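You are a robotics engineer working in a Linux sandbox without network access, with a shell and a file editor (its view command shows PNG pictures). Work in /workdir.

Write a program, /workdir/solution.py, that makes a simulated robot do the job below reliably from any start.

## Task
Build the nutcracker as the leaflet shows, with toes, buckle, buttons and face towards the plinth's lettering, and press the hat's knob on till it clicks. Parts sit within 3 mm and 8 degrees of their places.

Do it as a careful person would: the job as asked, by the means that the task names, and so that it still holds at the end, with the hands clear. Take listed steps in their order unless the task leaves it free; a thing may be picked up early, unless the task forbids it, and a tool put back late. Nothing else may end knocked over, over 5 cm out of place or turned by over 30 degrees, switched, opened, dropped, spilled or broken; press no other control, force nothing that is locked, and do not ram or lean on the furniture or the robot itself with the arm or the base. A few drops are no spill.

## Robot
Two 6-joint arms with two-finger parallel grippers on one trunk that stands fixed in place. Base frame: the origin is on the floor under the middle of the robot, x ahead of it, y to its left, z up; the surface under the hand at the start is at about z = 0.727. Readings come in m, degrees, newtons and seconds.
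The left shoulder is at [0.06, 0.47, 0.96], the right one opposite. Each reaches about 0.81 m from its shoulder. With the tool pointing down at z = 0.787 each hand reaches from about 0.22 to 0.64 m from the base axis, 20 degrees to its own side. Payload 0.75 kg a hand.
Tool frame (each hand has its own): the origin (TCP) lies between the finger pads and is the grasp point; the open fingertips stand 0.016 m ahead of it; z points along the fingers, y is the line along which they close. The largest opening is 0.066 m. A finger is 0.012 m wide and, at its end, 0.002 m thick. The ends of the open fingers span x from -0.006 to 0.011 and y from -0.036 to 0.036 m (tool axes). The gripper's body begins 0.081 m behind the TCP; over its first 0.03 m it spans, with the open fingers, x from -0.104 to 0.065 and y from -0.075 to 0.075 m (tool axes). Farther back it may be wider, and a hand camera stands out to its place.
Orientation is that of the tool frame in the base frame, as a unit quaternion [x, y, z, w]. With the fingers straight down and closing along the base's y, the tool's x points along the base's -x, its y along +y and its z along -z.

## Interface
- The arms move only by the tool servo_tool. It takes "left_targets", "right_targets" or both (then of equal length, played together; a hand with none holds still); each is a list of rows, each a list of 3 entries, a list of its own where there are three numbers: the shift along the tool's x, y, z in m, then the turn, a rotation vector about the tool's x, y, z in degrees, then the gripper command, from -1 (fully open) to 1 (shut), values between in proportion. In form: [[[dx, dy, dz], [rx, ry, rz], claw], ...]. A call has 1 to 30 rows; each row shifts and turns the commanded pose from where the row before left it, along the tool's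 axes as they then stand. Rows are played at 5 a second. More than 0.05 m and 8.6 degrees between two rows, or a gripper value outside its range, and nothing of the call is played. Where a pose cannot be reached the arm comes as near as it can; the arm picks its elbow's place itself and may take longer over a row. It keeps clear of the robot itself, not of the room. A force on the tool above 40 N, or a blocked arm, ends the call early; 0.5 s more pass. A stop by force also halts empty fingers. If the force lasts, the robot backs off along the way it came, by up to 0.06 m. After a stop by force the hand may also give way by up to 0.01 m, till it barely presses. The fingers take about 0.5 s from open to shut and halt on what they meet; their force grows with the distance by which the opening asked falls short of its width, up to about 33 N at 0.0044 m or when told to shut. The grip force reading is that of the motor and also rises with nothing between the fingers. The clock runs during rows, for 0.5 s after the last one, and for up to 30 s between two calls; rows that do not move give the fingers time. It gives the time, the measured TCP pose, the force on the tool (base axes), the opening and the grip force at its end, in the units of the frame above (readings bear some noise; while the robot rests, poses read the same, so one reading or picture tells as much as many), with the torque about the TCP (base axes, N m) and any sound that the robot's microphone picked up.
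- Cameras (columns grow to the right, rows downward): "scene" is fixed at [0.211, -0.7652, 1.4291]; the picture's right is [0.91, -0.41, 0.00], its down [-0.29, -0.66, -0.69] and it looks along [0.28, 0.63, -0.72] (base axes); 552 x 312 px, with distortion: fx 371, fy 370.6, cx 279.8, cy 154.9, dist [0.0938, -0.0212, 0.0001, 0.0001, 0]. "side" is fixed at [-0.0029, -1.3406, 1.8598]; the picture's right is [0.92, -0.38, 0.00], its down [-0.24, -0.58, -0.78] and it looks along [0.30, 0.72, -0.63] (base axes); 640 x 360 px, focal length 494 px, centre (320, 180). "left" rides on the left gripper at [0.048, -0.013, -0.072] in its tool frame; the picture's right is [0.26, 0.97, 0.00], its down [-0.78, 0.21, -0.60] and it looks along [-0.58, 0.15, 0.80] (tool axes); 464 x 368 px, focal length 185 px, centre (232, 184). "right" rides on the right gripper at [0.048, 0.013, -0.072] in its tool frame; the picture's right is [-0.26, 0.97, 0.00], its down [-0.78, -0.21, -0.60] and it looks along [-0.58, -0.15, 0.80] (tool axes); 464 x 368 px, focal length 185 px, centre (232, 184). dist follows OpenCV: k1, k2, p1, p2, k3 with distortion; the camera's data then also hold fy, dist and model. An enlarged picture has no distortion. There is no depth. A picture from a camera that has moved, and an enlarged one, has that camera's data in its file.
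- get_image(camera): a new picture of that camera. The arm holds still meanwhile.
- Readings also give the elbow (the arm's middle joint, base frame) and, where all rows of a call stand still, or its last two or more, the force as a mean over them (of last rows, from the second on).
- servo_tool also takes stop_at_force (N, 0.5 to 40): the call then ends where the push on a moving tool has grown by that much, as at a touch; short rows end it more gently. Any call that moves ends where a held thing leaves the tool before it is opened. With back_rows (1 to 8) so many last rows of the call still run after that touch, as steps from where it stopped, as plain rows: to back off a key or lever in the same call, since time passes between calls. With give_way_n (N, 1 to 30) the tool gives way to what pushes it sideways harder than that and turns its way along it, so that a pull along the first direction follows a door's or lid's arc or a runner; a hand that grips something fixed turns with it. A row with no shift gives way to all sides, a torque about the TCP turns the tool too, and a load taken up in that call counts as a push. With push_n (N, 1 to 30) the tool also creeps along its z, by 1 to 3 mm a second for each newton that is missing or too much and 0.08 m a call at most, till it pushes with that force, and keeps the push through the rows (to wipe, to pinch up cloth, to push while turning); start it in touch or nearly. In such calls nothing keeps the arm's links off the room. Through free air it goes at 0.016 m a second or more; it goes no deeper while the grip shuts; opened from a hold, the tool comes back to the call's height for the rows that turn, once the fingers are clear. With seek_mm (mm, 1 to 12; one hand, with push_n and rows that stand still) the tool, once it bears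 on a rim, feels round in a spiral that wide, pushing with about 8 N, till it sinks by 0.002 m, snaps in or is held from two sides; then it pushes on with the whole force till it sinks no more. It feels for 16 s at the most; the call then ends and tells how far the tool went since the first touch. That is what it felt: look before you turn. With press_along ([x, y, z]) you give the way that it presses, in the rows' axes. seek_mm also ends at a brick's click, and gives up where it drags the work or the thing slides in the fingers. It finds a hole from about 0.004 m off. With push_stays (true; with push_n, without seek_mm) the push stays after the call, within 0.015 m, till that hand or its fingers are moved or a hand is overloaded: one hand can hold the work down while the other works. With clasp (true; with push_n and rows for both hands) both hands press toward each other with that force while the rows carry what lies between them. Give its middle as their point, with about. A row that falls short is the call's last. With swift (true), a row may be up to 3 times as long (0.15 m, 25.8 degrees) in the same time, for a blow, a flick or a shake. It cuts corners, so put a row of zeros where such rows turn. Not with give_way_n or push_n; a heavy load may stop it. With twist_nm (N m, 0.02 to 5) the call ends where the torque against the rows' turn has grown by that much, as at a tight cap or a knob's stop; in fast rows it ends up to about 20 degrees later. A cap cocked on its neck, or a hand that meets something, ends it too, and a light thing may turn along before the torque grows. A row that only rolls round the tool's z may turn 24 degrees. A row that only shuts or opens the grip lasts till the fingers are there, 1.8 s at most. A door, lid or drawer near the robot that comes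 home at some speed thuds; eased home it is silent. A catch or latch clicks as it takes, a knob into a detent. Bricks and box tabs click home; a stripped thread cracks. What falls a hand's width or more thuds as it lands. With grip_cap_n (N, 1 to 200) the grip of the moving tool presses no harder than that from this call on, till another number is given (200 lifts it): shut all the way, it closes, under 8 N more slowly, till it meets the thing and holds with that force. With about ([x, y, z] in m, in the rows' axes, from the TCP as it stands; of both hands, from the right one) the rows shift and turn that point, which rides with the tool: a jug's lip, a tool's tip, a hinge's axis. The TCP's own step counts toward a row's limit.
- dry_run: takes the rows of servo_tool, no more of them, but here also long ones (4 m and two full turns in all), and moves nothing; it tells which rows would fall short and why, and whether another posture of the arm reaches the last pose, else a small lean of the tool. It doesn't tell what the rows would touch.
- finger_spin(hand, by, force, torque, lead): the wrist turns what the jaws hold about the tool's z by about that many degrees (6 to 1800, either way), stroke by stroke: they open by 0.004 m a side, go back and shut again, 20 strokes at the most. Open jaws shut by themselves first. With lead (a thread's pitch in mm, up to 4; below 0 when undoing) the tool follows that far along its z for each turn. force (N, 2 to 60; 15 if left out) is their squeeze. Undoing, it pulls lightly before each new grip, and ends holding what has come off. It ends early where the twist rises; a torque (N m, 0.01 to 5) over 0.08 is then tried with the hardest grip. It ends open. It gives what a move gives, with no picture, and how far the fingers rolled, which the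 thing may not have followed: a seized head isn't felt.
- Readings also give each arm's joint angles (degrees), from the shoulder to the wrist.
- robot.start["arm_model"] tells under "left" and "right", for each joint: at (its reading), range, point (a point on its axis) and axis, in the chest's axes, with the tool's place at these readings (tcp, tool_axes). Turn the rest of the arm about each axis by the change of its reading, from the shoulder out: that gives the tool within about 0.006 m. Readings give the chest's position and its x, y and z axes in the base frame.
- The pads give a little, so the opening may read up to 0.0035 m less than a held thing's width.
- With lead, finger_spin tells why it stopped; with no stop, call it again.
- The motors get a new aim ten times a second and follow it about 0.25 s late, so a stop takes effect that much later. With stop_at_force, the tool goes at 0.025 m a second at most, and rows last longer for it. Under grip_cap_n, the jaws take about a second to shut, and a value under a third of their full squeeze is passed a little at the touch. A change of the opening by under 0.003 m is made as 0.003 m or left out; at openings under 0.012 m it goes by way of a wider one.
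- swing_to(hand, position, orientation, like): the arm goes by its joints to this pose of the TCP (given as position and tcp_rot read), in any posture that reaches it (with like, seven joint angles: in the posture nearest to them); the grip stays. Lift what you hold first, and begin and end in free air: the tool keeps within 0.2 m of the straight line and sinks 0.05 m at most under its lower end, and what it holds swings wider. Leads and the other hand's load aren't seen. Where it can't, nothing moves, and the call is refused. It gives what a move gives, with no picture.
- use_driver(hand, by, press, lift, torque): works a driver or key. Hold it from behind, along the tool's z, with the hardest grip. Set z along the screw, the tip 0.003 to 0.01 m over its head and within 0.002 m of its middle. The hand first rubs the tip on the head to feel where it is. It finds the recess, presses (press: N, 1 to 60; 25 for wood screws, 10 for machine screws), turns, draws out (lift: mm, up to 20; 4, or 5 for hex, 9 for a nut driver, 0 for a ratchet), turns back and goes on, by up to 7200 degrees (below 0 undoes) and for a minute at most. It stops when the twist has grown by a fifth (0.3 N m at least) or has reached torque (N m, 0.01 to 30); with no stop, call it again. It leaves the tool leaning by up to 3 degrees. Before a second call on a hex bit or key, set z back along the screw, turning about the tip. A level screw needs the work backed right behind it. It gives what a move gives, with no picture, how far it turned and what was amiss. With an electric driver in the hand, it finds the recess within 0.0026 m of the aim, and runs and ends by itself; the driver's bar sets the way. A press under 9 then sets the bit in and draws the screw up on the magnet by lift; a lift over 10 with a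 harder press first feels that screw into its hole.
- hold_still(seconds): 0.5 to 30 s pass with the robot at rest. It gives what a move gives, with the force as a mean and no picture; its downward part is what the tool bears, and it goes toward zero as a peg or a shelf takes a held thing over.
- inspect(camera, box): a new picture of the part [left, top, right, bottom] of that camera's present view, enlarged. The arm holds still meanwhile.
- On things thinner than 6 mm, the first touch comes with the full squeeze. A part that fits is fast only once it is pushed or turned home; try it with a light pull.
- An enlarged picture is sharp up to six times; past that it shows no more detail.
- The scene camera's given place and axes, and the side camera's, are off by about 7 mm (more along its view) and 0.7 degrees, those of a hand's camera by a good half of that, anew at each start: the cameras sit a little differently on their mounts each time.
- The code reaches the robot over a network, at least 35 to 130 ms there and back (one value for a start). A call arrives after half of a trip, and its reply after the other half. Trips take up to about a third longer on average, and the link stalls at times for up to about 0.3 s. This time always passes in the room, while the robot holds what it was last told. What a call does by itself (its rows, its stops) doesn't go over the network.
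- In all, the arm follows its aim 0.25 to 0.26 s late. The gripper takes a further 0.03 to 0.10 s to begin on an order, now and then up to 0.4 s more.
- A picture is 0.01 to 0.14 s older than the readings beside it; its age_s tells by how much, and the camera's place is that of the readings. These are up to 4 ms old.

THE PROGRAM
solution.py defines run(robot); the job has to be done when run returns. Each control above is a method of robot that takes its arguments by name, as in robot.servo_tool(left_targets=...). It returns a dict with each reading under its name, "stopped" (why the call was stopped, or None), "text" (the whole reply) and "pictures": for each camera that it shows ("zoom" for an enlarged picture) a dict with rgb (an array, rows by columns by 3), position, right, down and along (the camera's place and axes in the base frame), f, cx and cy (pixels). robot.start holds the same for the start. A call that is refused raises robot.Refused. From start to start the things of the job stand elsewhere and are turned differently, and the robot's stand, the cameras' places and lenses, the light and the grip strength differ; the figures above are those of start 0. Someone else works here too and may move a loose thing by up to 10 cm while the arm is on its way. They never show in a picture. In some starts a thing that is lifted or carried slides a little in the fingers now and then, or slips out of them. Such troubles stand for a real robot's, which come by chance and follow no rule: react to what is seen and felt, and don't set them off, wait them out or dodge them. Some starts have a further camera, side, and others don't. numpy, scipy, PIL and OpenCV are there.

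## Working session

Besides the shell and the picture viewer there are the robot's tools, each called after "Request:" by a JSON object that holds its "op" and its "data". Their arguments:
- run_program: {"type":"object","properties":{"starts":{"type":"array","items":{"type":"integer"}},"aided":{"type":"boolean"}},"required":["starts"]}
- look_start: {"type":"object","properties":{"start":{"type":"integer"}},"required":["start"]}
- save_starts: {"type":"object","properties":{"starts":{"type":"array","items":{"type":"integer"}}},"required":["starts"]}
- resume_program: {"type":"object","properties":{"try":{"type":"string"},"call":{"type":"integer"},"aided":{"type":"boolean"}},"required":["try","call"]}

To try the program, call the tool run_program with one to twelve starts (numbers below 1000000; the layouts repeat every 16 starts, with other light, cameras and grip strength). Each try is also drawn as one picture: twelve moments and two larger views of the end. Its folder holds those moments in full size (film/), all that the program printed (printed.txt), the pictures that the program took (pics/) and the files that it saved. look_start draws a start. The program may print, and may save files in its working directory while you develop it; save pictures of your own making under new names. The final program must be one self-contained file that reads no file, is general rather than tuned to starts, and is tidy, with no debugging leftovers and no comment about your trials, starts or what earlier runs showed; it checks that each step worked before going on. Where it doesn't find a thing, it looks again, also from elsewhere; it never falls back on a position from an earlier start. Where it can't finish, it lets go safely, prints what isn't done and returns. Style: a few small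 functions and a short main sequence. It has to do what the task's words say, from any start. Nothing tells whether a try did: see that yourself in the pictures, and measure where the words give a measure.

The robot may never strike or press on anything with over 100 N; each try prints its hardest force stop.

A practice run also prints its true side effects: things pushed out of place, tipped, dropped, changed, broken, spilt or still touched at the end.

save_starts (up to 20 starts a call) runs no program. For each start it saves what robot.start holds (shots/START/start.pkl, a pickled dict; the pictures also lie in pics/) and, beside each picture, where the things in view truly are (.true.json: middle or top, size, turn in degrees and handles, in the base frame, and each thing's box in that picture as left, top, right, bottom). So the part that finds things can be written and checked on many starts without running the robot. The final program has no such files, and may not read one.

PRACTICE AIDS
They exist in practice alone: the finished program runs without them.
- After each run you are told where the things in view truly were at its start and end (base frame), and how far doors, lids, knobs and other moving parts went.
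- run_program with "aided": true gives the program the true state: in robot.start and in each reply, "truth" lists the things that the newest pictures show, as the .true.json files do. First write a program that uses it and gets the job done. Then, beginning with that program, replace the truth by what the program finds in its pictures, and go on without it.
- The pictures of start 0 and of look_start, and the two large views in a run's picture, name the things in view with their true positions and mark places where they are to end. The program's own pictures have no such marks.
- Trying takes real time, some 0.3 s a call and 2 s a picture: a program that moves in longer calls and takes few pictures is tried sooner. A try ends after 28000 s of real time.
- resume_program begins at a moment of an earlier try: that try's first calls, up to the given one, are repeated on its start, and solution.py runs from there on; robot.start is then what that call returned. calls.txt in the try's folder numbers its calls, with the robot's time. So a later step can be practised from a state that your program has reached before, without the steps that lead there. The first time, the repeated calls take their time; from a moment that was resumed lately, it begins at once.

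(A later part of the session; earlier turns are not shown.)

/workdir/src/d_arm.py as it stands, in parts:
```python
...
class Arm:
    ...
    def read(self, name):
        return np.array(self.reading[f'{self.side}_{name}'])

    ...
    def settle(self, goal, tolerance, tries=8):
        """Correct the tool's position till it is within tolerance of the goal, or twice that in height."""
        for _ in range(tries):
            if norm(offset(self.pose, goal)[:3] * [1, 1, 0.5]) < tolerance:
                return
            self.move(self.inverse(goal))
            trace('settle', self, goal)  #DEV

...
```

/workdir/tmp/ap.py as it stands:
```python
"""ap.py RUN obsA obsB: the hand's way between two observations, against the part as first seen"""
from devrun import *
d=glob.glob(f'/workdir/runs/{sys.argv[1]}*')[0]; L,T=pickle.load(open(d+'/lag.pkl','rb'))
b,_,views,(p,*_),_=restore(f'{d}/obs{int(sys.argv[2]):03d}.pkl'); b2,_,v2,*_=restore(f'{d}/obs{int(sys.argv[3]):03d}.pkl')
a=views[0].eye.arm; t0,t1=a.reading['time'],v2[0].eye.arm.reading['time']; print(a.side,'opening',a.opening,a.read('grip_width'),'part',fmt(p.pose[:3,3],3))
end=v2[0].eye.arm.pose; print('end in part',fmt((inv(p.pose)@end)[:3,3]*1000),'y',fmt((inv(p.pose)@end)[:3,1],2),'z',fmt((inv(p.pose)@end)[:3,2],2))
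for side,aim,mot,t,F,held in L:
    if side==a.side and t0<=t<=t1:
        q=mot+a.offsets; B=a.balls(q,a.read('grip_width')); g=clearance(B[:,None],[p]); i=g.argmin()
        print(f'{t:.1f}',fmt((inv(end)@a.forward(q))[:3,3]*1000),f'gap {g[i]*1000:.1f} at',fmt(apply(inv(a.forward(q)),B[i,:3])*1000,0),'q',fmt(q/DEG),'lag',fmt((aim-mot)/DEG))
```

View /workdir/tmp/o.jpg

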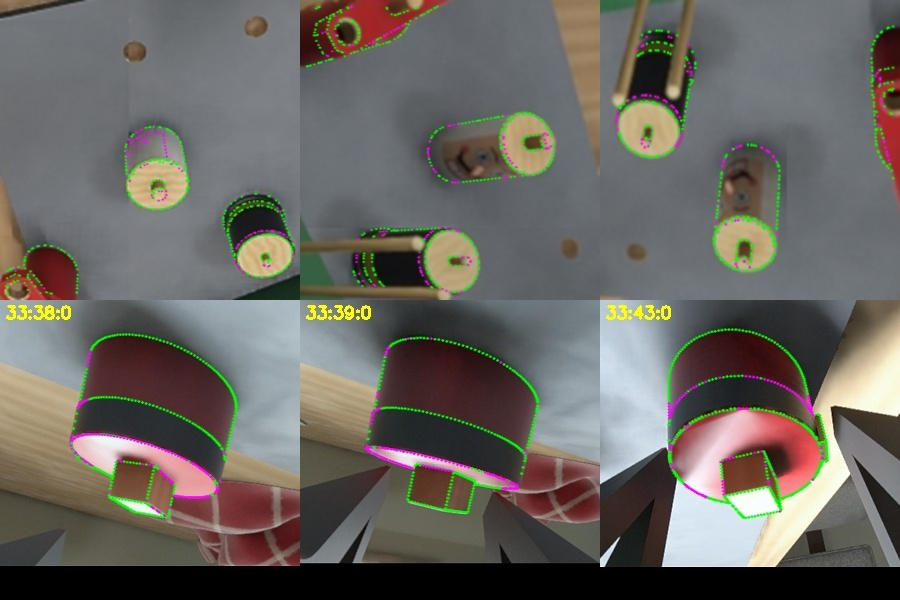

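```bash
cd /workdir && grep -A10 "^obs67 " runs/031_start142/log.txt | cut -c1-70 | tr '\n' ' '; echo; ./py tmp/ap.py 031_start142 66 68 | head -17 | sed 's/^\([0-9.]*\) \[[^]]*\]/\1/' | cut -c1-130; ./py - <<'E'
import glob,re,numpy as np
N=[]
for d in sorted(glob.glob('runs/031*')):
    s=open(d+'/log.txt').read()
    for m in re.finditer(r'obs(\d+) resting (\w+).*\n((?:  settle.*\n)*)grip',s):
        k=m[3].count('\n'); N.append(k)
        if k>5: print(d[-3:],m[1],m[2],m[3].replace('  settle','').replace('\n',''))
print(np.bincount(N))
E
```

```text
obs67 resting head:0.39 [0.7 1.4 -0.9 -4.6 0.4 -0.7]    settle [-2.4 -3.8 -1.2]   settle [-2.7 -6.2 -4.5]   settle [-4.2 -10.0 -11.6]   settle [-5.1 -10.0 -10.7]   settle [-5.7 -11.8 -12.9]   settle [-7.1 -13.8 -15.2]   settle [-7.7 -14.6 -15.1]   settle [-8.1 -14.7 -15.2] grip 0.042 0.038 29.8 obs68 sight head:0.08 [2.0 5.6 -5.3 -11.7 2.0 -2.0] chest:0.41 [0.0 0. 
right opening 0.05200000000000001 0.0519 part [0.279 0.104 0.764]
end in part [-183.8 145.1 139.5] y [0.12 0.10 0.99] z [0.60 0.79 -0.16]
1523.3 gap 26.5 at [8 -27 15] q [58.0 60.3 38.6 21.2 78.4 -101.8] lag [-0.1 -0.1 -1.6 0.1 0.4 -0.1]
1524.6 gap 19.4 at [8 27 15] q [57.5 62.2 37.5 23.3 77.8 -103.8] lag [-0.0 -0.6 -0.6 0.4 -0.3 -0.1]
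1525.8 gap 11.0 at [8 27 15] q [58.1 63.6 36.5 23.0 77.0 -103.3] lag [-0.0 -1.0 0.2 0.4 -0.5 -0.1]
1527.0 gap 6.6 at [8 -27 15] q [58.2 63.8 37.8 23.5 75.8 -103.8] lag [0.2 -0.7 -0.3 0.3 -0.2 -0.0]
1528.1 gap 5.3 at [8 -27 15] q [58.9 64.4 37.7 23.3 74.8 -103.7] lag [0.0 -0.4 -1.0 0.1 -0.1 0.4]
1529.3 gap 1.1 at [-1 27 15] q [59.2 66.0 36.2 23.1 74.4 -103.0] lag [0.0 -0.7 -0.3 0.2 -0.3 0.1]
1532.5 gap 1.7 at [-1 -27 15] q [59.7 70.1 27.9 21.1 81.4 -98.8] lag [0.2 5.9 -14.0 -0.6 7.3 3.2]
1533.5 gap -0.4 at [-1 -28 12] q [59.7 70.1 28.5 20.7 81.3 -98.9] lag [0.3 6.6 -15.3 -0.7 8.0 3.9]
1534.5 gap -4.1 at [-3 -30 4] q [59.9 70.3 29.2 19.9 81.3 -97.8] lag [0.2 6.9 -16.5 -0.3 8.6 3.4]
1535.5 gap -4.5 at [-3 -30 4] q [59.8 70.3 29.2 20.3 81.5 -97.4] lag [-0.1 7.5 -17.1 0.1 8.9 3.6]
1536.5 gap -6.2 at [2 -31 1] q [59.8 70.6 29.1 20.3 81.9 -96.9] lag [-0.0 7.9 -17.6 -0.5 9.2 3.7]
1537.7 gap -8.4 at [2 -32 -3] q [59.8 70.4 30.0 20.5 81.7 -97.0] lag [0.3 8.7 -19.1 -0.7 9.9 4.4]
1538.5 gap -9.3 at [2 -32 -3] q [59.8 70.2 30.3 20.4 81.8 -97.0] lag [0.3 9.5 -20.0 -0.7 10.4 5.0]
1539.8 gap -9.6 at [2 -32 -3] q [59.8 70.3 30.1 20.4 82.0 -96.3] lag [0.3 9.9 -20.4 -0.9 10.8 4.9]
1541.3 gap -9.0 at [2 -32 -3] q [59.8 70.4 30.0 20.3 81.9 -96.3] lag [0.3 9.9 -20.4 -0.8 11.0 4.9]
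133 14 boot  [1.1 1.0 -0.7] [0.8 -0.5 -1.8] [-1.3 -1.4 -3.4] [-0.4 -1.0 -1.7] [-0.2 -0.6 -3.0] [-1.2 -1.6 -3.1] [-0.7 -1.0 -1.6] [-0.1 0.1 -1.5]
133 29 leg  [3.1 -0.3 0.5] [1.2 -2.3 5.1] [0.9 0.9 0.5] [-0.3 0.8 -1.1] [0.8 -0.8 2.0] [1.0 2.2 0.2] [0.6 1.7 -0.3] [-0.6 0.2 -0.4]
133 75 head  [-0.2 1.8 -0.8] [-0.3 1.4 -0.7] [0.1 1.2 0.8] [-1.0 -1.2 -0.9] [-1.2 -1.8 -1.2] [0.2 -0.5 -0.1]
134 18 boot  [-1.4 -1.5 -3.6] [-0.1 1.5 1.8] [-0.9 -1.9 -1.0] [-1.2 -0.7 -0.6] [1.0 0.2 0.5] [-0.3 -0.5 -1.4]
136 61 head  [-1.0 -0.0 -1.7] [-0.7 1.5 -1.6] [-0.4 0.6 -1.5] [-0.9 0.8 -1.7] [-0.5 0.7 -1.5] [0.5 -1.5 -0.1] [-0.6 1.2 -2.5] [-0.1 -0.5 0.2]
141 43 skirt  [0.8 -0.3 -3.9] [0.4 -0.6 -3.9] [-1.7 0.5 -3.3] [-1.4 -1.1 -3.3] [-1.5 -1.2 -3.3] [-0.5 -0.5 -0.8]
141 80 hat  [0.6 2.8 4.5] [-1.3 -0.7 0.1] [-0.1 -1.4 -0.8] [2.8 2.3 3.0] [-1.1 -1.1 -2.2] [0.8 -0.1 0.6]
142 67 head  [-2.4 -3.8 -1.2] [-2.7 -6.2 -4.5] [-4.2 -10.0 -11.6] [-5.1 -10.0 -10.7] [-5.7 -11.8 -12.9] [-7.1 -13.8 -15.2] [-7.7 -14.6 -15.1] [-8.1 -14.7 -15.2]
[66 16 12 11  3  4  4  0  4]
```

```bash
cd /workdir && ls && wc -l src/*.py && cat src/d_arm.py
```

```text
P.pkl
P_old.pkl
__pycache__
build.py
dev.py
devrun.py
exp1.py
exp2.py
exp3.py
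final.py
gather.py
kin.py
pics
pm.py
py
redo.py
resume.txt
runs
shots
simworld.py
solution.py
src
start0
tmp
truth.pkl
  170 src/a_geometry.py
   66 src/b_parts.py
  245 src/c_vision.py
  260 src/d_arm.py
  120 src/e_planning.py
  124 src/f_bench.py
   99 src/g_calibration.py
  230 src/h_finding.py
  190 src/i_handling.py
   76 src/j_main.py
 1580 total


# ---------------------------------------------------------------- the arms

UPPER_ARM, FOREARM, HAND = np.array([0.05955, 0, 0.3]), 0.3, 0.1997
LOW, HIGH = np.array([[-60, -100, 24, -168, 8, -168], [150, 69.3, 172, 168, 122, 168]]) * DEG
STIFFNESS = np.array([43, 265, 227, 78, 37, 10])  # N m / rad
DRAG = np.array([0.12, 0.8, 0.45, 0.25, 0.25, 0.3]) * DEG  # how far friction keeps each joint behind its aim
OPEN = 66 * MM


def rod(first, last):
    """Balls ([x, y, z, radius], given in mm) from first to last, close enough to form a rod."""
    first, span, shares = np.array(first), np.subtract(last, first), [0]
    while shares[-1] < 1:
        shares.append(shares[-1] + max(3, first[3] + span[3] * shares[-1]) / norm(span[:3]))
    return (first + np.outer(np.minimum(shares, 1), span)) * MM


def finger(side):
    wedge = block((-1.35, 8.65), (0, 1.5), (16,)) + block((-21.15, 19.15), (5.6, 26), (-38,))
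    window = [(x, (16 - z) * 0.1037 + y, z) for x, z in ((2.35, -1.6), (-10.75, -37.5), (9.25, -37.5)) for y in (-0.02, 1)]
    return Shape(1.5, *[('black', np.array(points) * [1, side, 1]) for points in (wedge, window)])


def knuckle(side):
    points = [(x + 17.6, z, y - 51.5) for x, y, z in lathe((12, 5), (12, 27))[::3]]
    points += block((-20.4, 20.6), (4, 25), (-37,)) + block((-29.4,), (5, 27), (-55, -75))
    return Shape(1000, ('black', np.array(points) * [1, side, 1]))


JAWS = [(side, piece(side)) for piece in (finger, knuckle) for side in SIDES]
PALM = Shape(1000, *[('black', block(*size)) for size in (((-32, 36), (-75, 75), (-103, -77)),
                                                          ((-112, -60), (-24, 24), (-135, -90)),
                                                          ((-70, 25), (-35, 35), (-220, -100)))])
SLEEVE = slab('black', (0, 300), (-35, 35), (-35, 35))
FINGER_BALLS = np.vstack([rod((3.7 + 4.2 * k, 0.9, 15.2, 0.9), (10.5 * k - 1, 15.8, -38, 10.4)) for k in (-1, 0, 1)]
                         + [rod((-18, 16, z, 12), (18, 16, z, 12)) for z in (-52, -70)])
PALM_BALLS = np.vstack([rod((x, -60, -89, 21), (x, 60, -89, 21)) for x in (-16, 20)]
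                       + [rod((53, -13, -85, 20), (53, 13, -85, 20)), rod((-30, 0, -110, 33), (-88, 0, -112, 33)),
                          rod((-20, 0, -140, 55), (-20, 0, -195, 55))])
SLEEVE_BALLS = rod((0, 0, 0, 45), (270, 0, 0, 45))


def jaws(tool, width):
    return [Body(shape, tool @ pose(at=side * Y * width / 2)) for side, shape in JAWS]


def carried(T, balls):
    """The balls (..., ball, 4) of a frame at the poses T (..., 4, 4)."""
    centres = balls[..., :3] @ np.swapaxes(T[..., :3, :3], -1, -2) + T[..., None, :3, 3]
    return np.concatenate([centres, np.broadcast_to(balls[..., 3:], centres[..., :1].shape)], -1)


def finger_balls(opening):
    balls = FINGER_BALLS + np.asarray(opening)[..., None, None] * [0, 0.5, 0, 0]
    return np.concatenate([balls, balls * [1, -1, 1, 1]], -2)


class Trouble(Exception):
    """A step did not go as planned."""


class Arm:
    """One arm with its camera. Its joints are the motors' readings plus offsets that calibrate() finds."""

    def __init__(self, robot, side):
        self.robot, self.side, self.reading = robot, side, robot.start
        self.sign = 1 if side == 'left' else -1
        self.shoulder = self.given_shoulder = pose(at=(0.06, 0.47 * self.sign, 0.96))
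        self.aim = np.delete(robot.start['arm_model'][side]['at'], 2) * DEG
        self.sag, self.drag, self.way = np.array([0, -0.5, 0, 0, -0.2, 0]) * DEG, DRAG, np.ones(6)
        self.offsets, self.opening = np.zeros(6), OPEN
        self.mount = self.given_mount = inv(self.pose) @ camera_pose(robot.start['pictures'][side])
        self.likely_mount = self.mount, spread(4, 0.4)
        self.lens = View(robot.start['pictures'][side], None)
        self.held, self.in_hand, self.taken_at, self.heard_click = None, None, None, False

    def links(self, joints):
        """Poses of the forearm and the tool at the joint angles (..., 6)."""
        q, up, ahead = np.moveaxis(joints, -1, 0), -self.sign * Z, -self.sign * X
        elbow = self.shoulder @ spin(up, q[0]) @ spin(Y, q[1]) @ pose(at=UPPER_ARM) @ spin(Y, q[2] - np.pi / 2)
        wrist = elbow @ pose(at=FOREARM * X) @ spin(ahead, q[3]) @ spin(Y, q[4]) @ spin(ahead, q[5])
        return elbow, wrist @ pose(Y * np.pi / 2, HAND * X)

    def forward(self, joints):
        return self.links(joints)[1]

    def inverse(self, T):
        """Joint angles for tool poses (..., 4, 4); out of reach, the elbow comes out straight."""
        T = inv(self.shoulder) @ T
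        x, y, z = np.moveaxis(T[..., :3, 3] - HAND * T[..., :3, 2], -1, 0)
        upper, crook, out = norm(UPPER_ARM), np.arctan2(UPPER_ARM[0], UPPER_ARM[2]), np.hypot(x, y)
        bend = np.arccos(np.clip((out ** 2 + z ** 2 - upper ** 2 - FOREARM ** 2) / (2 * upper * FOREARM), -1, 1))
        lean = np.arctan2(out, z) - np.arctan2(FOREARM * np.sin(bend), upper + FOREARM * np.cos(bend))
        M = spin(Y, np.pi / 2 - lean - bend) @ spin(Z, -np.arctan2(y, x)) @ T @ spin(Y, -np.pi / 2)
        return np.stack([-self.sign * np.arctan2(y, x), lean - crook, bend + crook,
                         -self.sign * np.arctan2(M[..., 1, 0], -M[..., 2, 0]), np.arccos(np.clip(M[..., 0, 0], -1, 1)),
                         -self.sign * np.arctan2(M[..., 0, 1], M[..., 0, 2])], -1)

    def read(self, name):
        return np.array(self.reading[f'{self.side}_{name}'])

    def motors(self, T):
        """The motors' angles at which the robot reports the tool pose T."""
        return self.inverse(self.shoulder @ inv(self.given_shoulder) @ T)

    @property
    def joints(self):
        return self.motors(pose(Rotation.from_quat(self.read('tcp_rot')).as_matrix(), self.read('position'))) + self.offsets

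    @property
    def pose(self):
        return self.forward(self.joints)

    def balls(self, joints, opening):
        """Balls that enclose the forearm, the hand and its load at the joint angles (..., 6)."""
        forearm, tool = self.links(joints)
        balls = [carried(tool, finger_balls(opening)), carried(tool, PALM_BALLS), carried(forearm, SLEEVE_BALLS)]
        if self.held:
            balls.append(carried(tool @ self.in_hand, self.held.shape.balls))
        return np.concatenate(balls, -2)

    def bodies(self, joints):
        """The fingers, the hand and the forearm at the joint angles."""
        forearm, tool = self.links(joints)
        return jaws(tool, self.read('grip_width')) + [Body(PALM, tool), Body(SLEEVE, forearm)]

    def preview(self, joints, in_the_way=()):
        """The frame that the camera would have at the joint angles."""
        eye = Body(None, self.forward(joints) @ self.mount)
        eye.blockers = [*jaws(self.forward(joints), self.opening), *in_the_way]
        return self.lens.through(eye)

    def note(self, reading):
        """Take in the reply to a move."""
        self.reading = reading
        trace('reading', self)  #DEV
        self.heard_click |= 'snap' in str(reading.get('heard'))
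        if reading['stopped']:
            self.aim = self.joints - self.offsets
        if part := self.held:
            part.pose = self.pose @ self.in_hand
            if self.read('grip_width') < 4 * MM:
                self.held = None
                raise Trouble(f'the {part.name} is not in the fingers')
        if reading['stopped']:
            raise Trouble(f'the {self.side} arm was stopped: {reading["stopped"]}')

    def play(self, aims):
        """Command the motors through a list of joint angles, a row each."""
        poses = self.forward(np.vstack([self.aim, aims]))
        claw = 1.0 if self.held else float(np.clip(1 - 2 * self.opening / OPEN, -1, 1))
        rows = [[step[:3, 3].tolist(), Rotation.from_matrix(step[:3, :3]).as_rotvec(degrees=True).tolist(), claw]
                for step in inv(poses[:-1]) @ poses[1:]]
        reading = self.robot.servo_tool(**{f'{self.side}_targets': rows})
        self.aim = np.array(aims[-1])
        self.note(reading)

    def anchor(self):
        """Command the present aim outright, so that the errors of relative rows do not add up."""
        T = self.given_shoulder @ inv(self.shoulder) @ self.forward(self.aim)
        try:
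            self.note(self.robot.swing_to(hand=self.side, position=T[:3, 3].tolist(),
                                          orientation=Rotation.from_matrix(T[:3, :3]).as_quat().tolist(),
                                          like=np.insert(self.aim / DEG, 2, 0).tolist()))
        except self.robot.Refused as refusal:
            trace('REFUSED', str(refusal)[:200])  #DEV
            self.play([self.aim] * 2)

    def glide(self, aim, pace=1.0, rest=2):
        """Ease the motors to an aim."""
        poses = self.forward(np.linspace(self.aim, aim, 9))
        steps = offset(poses[:-1], poses[1:]) * 8 * np.pi / 2
        count = int(max(norm(steps[:, :3], axis=1).max() / 0.045, norm(steps[:, 3:], axis=1).max() / (8 * DEG),
                        np.abs(aim - self.aim).max() / (7 * DEG)) / pace) + 1
        if count + rest > 30:
            self.glide((self.aim + aim) / 2, pace, 0)
            return self.glide(aim, pace, rest)
        share = (1 - np.cos(np.pi * np.minimum(np.arange(1, count + rest + 1) / count, 1))) / 2
        self.play(self.aim + share[:, None] * (aim - self.aim))

    def move(self, joints, pace=0.3, learning=0.6):
        """Go to joint angles, aiming past them by the lag that each joint has shown in that direction."""
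        self.way = np.where(np.abs(joints - self.joints) > 0.03 * DEG, np.sign(joints - self.joints), self.way)
        self.glide(joints - self.offsets + self.sag + self.way * self.drag, pace, 1)
        miss, before = learning * np.clip(joints - self.joints, -DEG, DEG), self.drag
        self.drag = np.clip(before + self.way * miss / 2, 0.3 * DRAG, 1.4 * DRAG)
        self.sag = self.sag + miss - self.way * (self.drag - before)

    def slide(self, goal, step=15 * MM):
        """Go straight to a tool pose, correcting the course after every step."""
        start = self.pose
        span = offset(start, goal)
        count = int(max(norm(span[:3]), 0.1 * norm(span[3:])) / step + 0.99)
        for k in range(1, count + 1):
            self.move(self.inverse(moved(start, span * k / count)))

    def settle(self, goal, tolerance, tries=8):
        """Correct the tool's position till it is within tolerance of the goal, or twice that in height."""
        for _ in range(tries):
            if norm(offset(self.pose, goal)[:3] * [1, 1, 0.5]) < tolerance:
                return
            self.move(self.inverse(goal))
            trace('settle', self, goal)  #DEV

    def press(self, goal, force, stir=0.0, aside=(0, 0, 0)):
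        """Push down from a tool pose with a force, circling out to stir, in the way that the soft joints give."""
        joints = self.inverse(goal)
        jacobian = offset(goal, self.forward(joints + 1e-4 * np.eye(6)))[:, :3] / 1e-4
        by_force = jacobian / STIFFNESS[:, None]
        by_shift = by_force @ inv(jacobian.T @ by_force)
        down = self.sag + np.sign(self.inverse(raised(goal, -MM)) - joints) * self.drag
        aim = joints - self.offsets + down - force * by_force[:, 2] + by_shift @ aside
        self.glide(aim, 0.3, 1)
        if stir:
            circles = spin(Z, np.arange(20))[:, :3, 0] * np.interp(np.arange(20), (0, 6, 13, 19), (0, 1, 1, 0))[:, None]
            self.play(aim + stir * circles @ by_shift.T)

    def grip(self, opening):
        self.opening = min(opening, OPEN)
        self.play([self.aim] * 3)


class Shot(Body):
    """An arm's camera where it stands now."""

    def __init__(self, arm, in_the_way):
        self.arm, self.in_the_way = arm, in_the_way
        self.motors, self.width = arm.joints - arm.offsets, arm.read('grip_width')
        super().__init__(None, self.expected)
        self.frame = arm.lens.through(self)

    @property
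    def expected(self):
        """The camera's pose by the arm's joints."""
        return self.arm.forward(self.motors + self.arm.offsets) @ self.arm.mount

    @property
    def blockers(self):
        return jaws(self.pose @ inv(self.arm.mount), self.width) + self.in_the_way

    def picture(self, box):
        return self.arm.robot.inspect(camera=self.arm.side, box=np.round(box, 2).tolist())['pictures']['zoom']

    def panorama(self):
        """All that the camera sees, joined from four enlarged quarters."""
        half = np.tile(self.frame.size / 2, 2)
        quarters = [[self.picture(half * (x, y, x + 1, y + 1)) for x in (0, 1)] for y in (0, 1)]
        rgb = join(*[join(left['rgb'], right['rgb'], 1) for left, right in quarters], 0)
        return View({**quarters[0][0], 'rgb': rgb}, self)

    def close_up(self, points, margin=15 * MM):
        """An enlarged view of the points and so much around them."""
        size, (pixels, depth) = self.frame.size, self.frame.project(points)
        pixels = np.clip(pixels, 0, size)
        share = (np.ptp(pixels, axis=0) + 2 * margin * self.frame.f / depth.mean()) / size
        half = size / 2 * np.clip(share.max(), 1 / 6, 1)
        middle = np.clip((pixels.min(0) + pixels.max(0)) / 2, half, size - half)
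        return View(self.picture(np.r_[middle - half, middle + half]), self)
```

```bash
cd /workdir && cat src/i_handling.py src/j_main.py
```

```text
# ---------------------------------------------------------------- taking and putting down

def see_resting(bench, arm, part, reach):
    """Measure where a part rests before the fingers."""
    views = [bench.shoot(arm).close_up(part.corners)]
    before = part.pose  #DEV
    seen = search(views, part, bench.scene(), [part.pose], grid(reach, MM, (X, Y)), 1.5 * MM, spread(10, 10, 0.5, 1, 1, 5))
    trace('observe', 'resting', views, bench.scene(), [part], [before], [seen])  #DEV
    if seen < STILL_THERE:
        raise Trouble(f'the {part.name} is no longer in its place')


def track(bench, arm, part, views):
    """Measure a part that may have slid and turned between the fingers; rates the fit."""
    tool = arm.pose
    axes = np.kron(np.eye(2), tool[:3, :3])
    poses = list(tool @ spin(Y, np.array([0, -15, 15]) * DEG) @ inv(tool) @ part.pose)
    poses += list(part.pose @ spin(Z, np.array([-35, -15, 15, 35]) * DEG)) * (part.name in KEYED)
    for step in (MM, 2.5 * MM):
        seen = search(views, part, bench.scene(), poses, grid(12 * step, step, tool[:3, [0, 2]].T), step,
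                      axes @ spread(3, 1, 3, 8, 8, 8) @ axes.T, [view.eye for view in views[1:]])
        if seen > SEEN:
            break
    arm.in_hand = inv(tool) @ part.pose
    return seen


def clasp(arm, part):
    arm.held, arm.in_hand = part, inv(arm.pose) @ part.pose
    arm.grip(arm.opening)
    trace('grip', arm.opening - GAP, arm.read('grip_width'), arm.read('grasp_force'))  #DEV


def unclasp(arm):
    arm.held = None
    arm.grip(arm.read('grip_width') + 1.7 * GAP)


def lift_clear(bench, arm):
    """Raise the held part till it is clear of everything, pegs included."""
    start, balls = arm.pose, carried(arm.held.pose, arm.held.shape.balls)
    height = next((h for h in np.arange(0, 0.13, 0.01) if clearance(balls + [0, 0, h, 0], bench.scene(arm.held)) > 15 * MM), 0)
    arm.slide(raised(start, height + 10 * MM), 10 * MM)


def back_off(arm):
    arm.slide(arm.pose @ pose(at=-BACK * Z))


def take(bench, arm, part, grasp, width):
    arm.opening = min(width + GAP, OPEN)
    bench.travel(bench.other(arm), PARK)
    bench.travel(arm, arm.inverse(part.pose @ grasp @ pose(at=-BACK * Z)))
    see_resting(bench, arm, part, 12 * MM)
    arm.slide(part.pose @ grasp @ pose(at=-0.8 * BACK * Z))
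    arm.slide(part.pose @ grasp, 10 * MM)
    see_resting(bench, arm, part, 4 * MM)
    arm.settle(part.pose @ grasp, MM)
    arm.taken_at = arm.pose, part.corners[:, 2].min()
    clasp(arm, part)
    arm.slide(drawn_out(part.name, part.pose) @ arm.pose, 6 * MM)
    lift_clear(bench, arm)


def can_hold(bench, arm, places):
    """Whether the arm can hold its part at each of the poses, with room for the hand."""
    joints = arm.inverse(places @ inv(arm.in_hand))
    hand = arm.balls(joints, arm.opening)[..., :-len(arm.held.shape.balls), :]
    return (slack(joints) > -2 * DEG) & (clearance(hand, bench.scene(arm.held)) > -MM)


def put_down(bench, arm, *wanted):
    """Set the held part down as its grip allows: in the wanted pose, in a free place, or where it was taken."""
    part, places = arm.held, np.array([*wanted, *bench.stands(arm.held)])
    views = [bench.shoot(arm).close_up(part.corners)]
    before = part.pose  #DEV
    seen = track(bench, arm, part, views)
    trace('observe', 'held', views, bench.scene(), [part], [before], [seen])  #DEV
    suited = places[can_hold(bench, arm, places) & can_hold(bench, arm, raised(places, LIFT))]
    tool, ground = (suited[0] @ inv(arm.in_hand), bench.board.pose[2, 3]) if len(suited) else arm.taken_at
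    tool = raised(tool, ground - apply(tool @ arm.in_hand, part.shape.corners)[:, 2].min())
    bench.travel(arm, arm.inverse(raised(tool, LIFT)))
    arm.slide(raised(tool, 4 * MM), 10 * MM)
    arm.move(arm.inverse(raised(tool, -2 * MM)), learning=0)
    unclasp(arm)
    back_off(arm)


# ---------------------------------------------------------------- fitting a part

def sight(bench, arm, part, base):
    """Measure a part and what it goes on together, with both cameras; the rest of the work shifts with the latter."""
    shots, before, steady = [bench.shoot(arm), bench.shoot(bench.other(arm))], base.pose, spread(2, 2, 0.7, 0.3, 0.3, 2)
    of_part, of_base = ([shot.close_up(body.corners) for shot in shots] for body in (part, base))
    was = [part.pose, base.pose]  #DEV
    seen = [search(of_base, base, bench.scene(), [before], grid(12 * MM, MM, (X, Y)), 1.5 * MM, steady, shots[1:]),
            track(bench, arm, part, of_part)]
    priors = {part: (part.pose, spread(2, 3)), base: (base.pose, steady), shots[1]: (shots[1].pose, spread(1, 0.2))}
    fit(of_part + of_base, [part, base], bench.scene(), priors, 1.5 * MM)
    trace('observe', 'sight', of_part + of_base, bench.scene(), [part, base], was, seen[::-1])  #DEV
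    found, base.pose = base.pose, before
    if min(seen) < STILL_THERE:
        raise Trouble(f'the {part.name} or the {base.name} is not where it should be')
    bench.shift_work(moved(before, offset(before, found) * [1, 1, 1, 0, 0, base is bench.plinth]) @ inv(before))
    base.pose, arm.in_hand = found, inv(arm.pose) @ part.pose


def over(arm, place, height):
    """The tool pose that holds the part at a height over a place."""
    return place @ pose(at=height * Z) @ inv(arm.in_hand)


def height_over(arm, place):
    return (inv(place) @ arm.held.pose)[2, 3]


def push_home(arm, place):
    """Ease the held part down to its place, stirring it where it sticks."""
    stalls = 0
    while (height := height_over(arm, place)) > 0.5 * MM and stalls < 3:
        arm.move(arm.inverse(over(arm, place, max(height - 6 * MM, -2 * MM))), learning=0)
        trace('step', 'down', arm, place)  #DEV
        if height_over(arm, place) < 1.8 * MM:
            break
        if height_over(arm, place) > height - 2 * MM:
            arm.press(over(arm, place, height_over(arm, place)), 2 + stalls, (1 + stalls) * MM)
            trace('step', 'stir', arm, place)  #DEV
        stalls = stalls + 1 if height_over(arm, place) > height - MM else 0


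def press_on(arm):
    """Press the held part down ever harder till it clicks, keeping the figure from leaning."""
    start, aside = arm.pose, np.zeros(3)
    for force in range(2, 28, 2):
        if arm.heard_click:
            break
        arm.press(start, force, aside=aside)
        aside += 0.7 * offset(arm.pose, start)[:3] * [1, 1, 0]
        trace('press', force, fmt(offset(start, arm.pose)[:3] * 1000), fmt(arm.read('wrist_force')))  #DEV


def thread(bench, arm, base, seat, entry):
    """Bring the held part over its seat, under the other arm's camera, and slide it down."""
    part = arm.held
    bench.travel(arm, arm.inverse(over(arm, base.pose @ seat, entry + HOVER)))
    points = np.vstack([part.corners, apply(base.pose @ seat, part.shape.corners)])
    ahead = [over(arm, base.pose @ seat, height) @ pose(at=-back * Z) for height, back in ((entry / 2, 0), (0, 0), (0, BACK))]
    bench.face(bench.other(arm), [part, base], points, [bench.shoot(arm).frame], ahead=ahead)
    sight(bench, arm, part, base)
    for _ in range(5):
        if not can_hold(bench, arm, np.array([raised(base.pose @ seat, height) for height in (0, entry)])).all():
            break
        arm.slide(over(arm, base.pose @ seat, entry + 14 * MM), 6 * MM)
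        arm.slide(over(arm, base.pose @ seat, entry + 9 * MM), 7 * MM)
        sight(bench, arm, part, base)
        for height in (5, 2):
            arm.slide(over(arm, base.pose @ seat, entry + height * MM))
            trace('step', 'near', arm, base.pose @ seat)  #DEV
        push_home(arm, base.pose @ seat)
        if height_over(arm, base.pose @ seat) < entry - 4 * MM:
            return
        arm.slide(over(arm, base.pose @ seat, entry + HOVER))
    raise Trouble(f'the {part.name} does not go onto the {base.name}')


def mount(bench, arm, base, seat, entry):
    """Fit the held part and let go of it."""
    thread(bench, arm, base, seat, entry)
    if arm.held.name == 'knob':
        press_on(arm)
    arm.press(arm.pose, 0)
    unclasp(arm)
    back_off(arm)


def sits(bench, arm, part):
    """Whether a part, which that arm's camera faces, is in the place that the leaflet's next step shows."""
    _, base, seat, _ = bench.step
    if norm(offset(base.pose @ seat, part.pose)[:3]) > 10 * MM:
        return False
    bench.face(bench.other(arm), [part, base], part.corners, [bench.shoot(arm).frame])
    sight(bench, arm, part, base)
    miss = inv(base.pose @ seat) @ part.pose
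    turn = norm(offset(pose(), miss)[3:]) if part.name in KEYED else norm(miss[:3, 2] - Z)
    trace('SITS', part.name, fmt([*miss[:3, 3] * 1000, turn / DEG]))  #DEV
    if part.name == 'knob':
        return any(arm.heard_click for arm in bench.arms)
    return norm(miss[:3, 3]) < 2.2 * MM and turn < 5 * DEG


# ---------------------------------------------------------------- the job

def set_aside(bench, part):
    """Bring a part to a free place on the board."""
    examine(bench, part)
    arm, grasp, width, place, _ = bench.plan(part)
    take(bench, arm, part, grasp, width)
    put_down(bench, arm, place)


def add_part(bench):
    """Do the leaflet's next step, if need be by way of places on the board where the part is gripped anew."""
    kind, base, seat, entry = bench.step
    parts = [part for part in bench.loose if part.name == kind]
    if not parts:
        raise Trouble(f'no {kind} is to be seen')
    part = min(parts, key=lambda part: norm(part.middle - bench.plinth.middle))
    for _ in range(7):
        if sits(bench, examine(bench, part), part):
            break
        arm, grasp, width, place, last = bench.plan(part, base.pose @ seat, entry)
        take(bench, arm, part, grasp, width)
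        if last:
            mount(bench, arm, base, inv(base.pose) @ place, entry)
        else:
            put_down(bench, arm, place)
        if kind not in KEYED and sits(bench, arm, part):
            break
    else:
        raise Trouble(f'the {kind} keeps ending up badly')
    bench.loose.remove(part)
    bench.built.append(part)


def clear_hands(bench):
    """Put down whatever is held and take both hands away."""
    for arm in sorted(bench.arms, key=lambda arm: arm.held is not None):
        if arm.held:
            lift_clear(bench, arm)
            put_down(bench, arm)
        elif clearance(arm.balls(arm.joints, arm.opening), bench.scene()) < 15 * MM:
            back_off(arm)
        bench.travel(arm, PARK)


def build(bench):
    """Work through the leaflet; after any trouble, clear the hands and look over the table again."""
    survey(bench, calibrate(bench))
    troubles, lost = collections.Counter(), False
    while len(bench.built) < len(STEPS) and troubles[len(bench.built)] < 5:
        try:
            if lost:
                clear_hands(bench)
                survey(bench, bench.tour())
                lost = False
            elif not bench.built:  # a part that leans on the robot's stand could slide under it
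                for part in [part for part in bench.loose if room(part.corners, [STAND]).min() < 8 * MM]:
                    set_aside(bench, part)
            add_part(bench)
        except Trouble as trouble:
            print(f'Trouble: {trouble}.')
            troubles[len(bench.built)] += 1
            lost = True


def run(robot):
    bench = Bench(robot)
    for stage in (build, clear_hands, clear_hands):
        try:
            stage(bench)
        except (Trouble, robot.Refused) as trouble:
            print(f'Stopped: {trouble}.')
    left = [step[0] for step in STEPS[len(bench.built):]]
    print(f'Not fitted: {", ".join(left)}.' if left else 'The nutcracker is built and its knob has clicked.')
```

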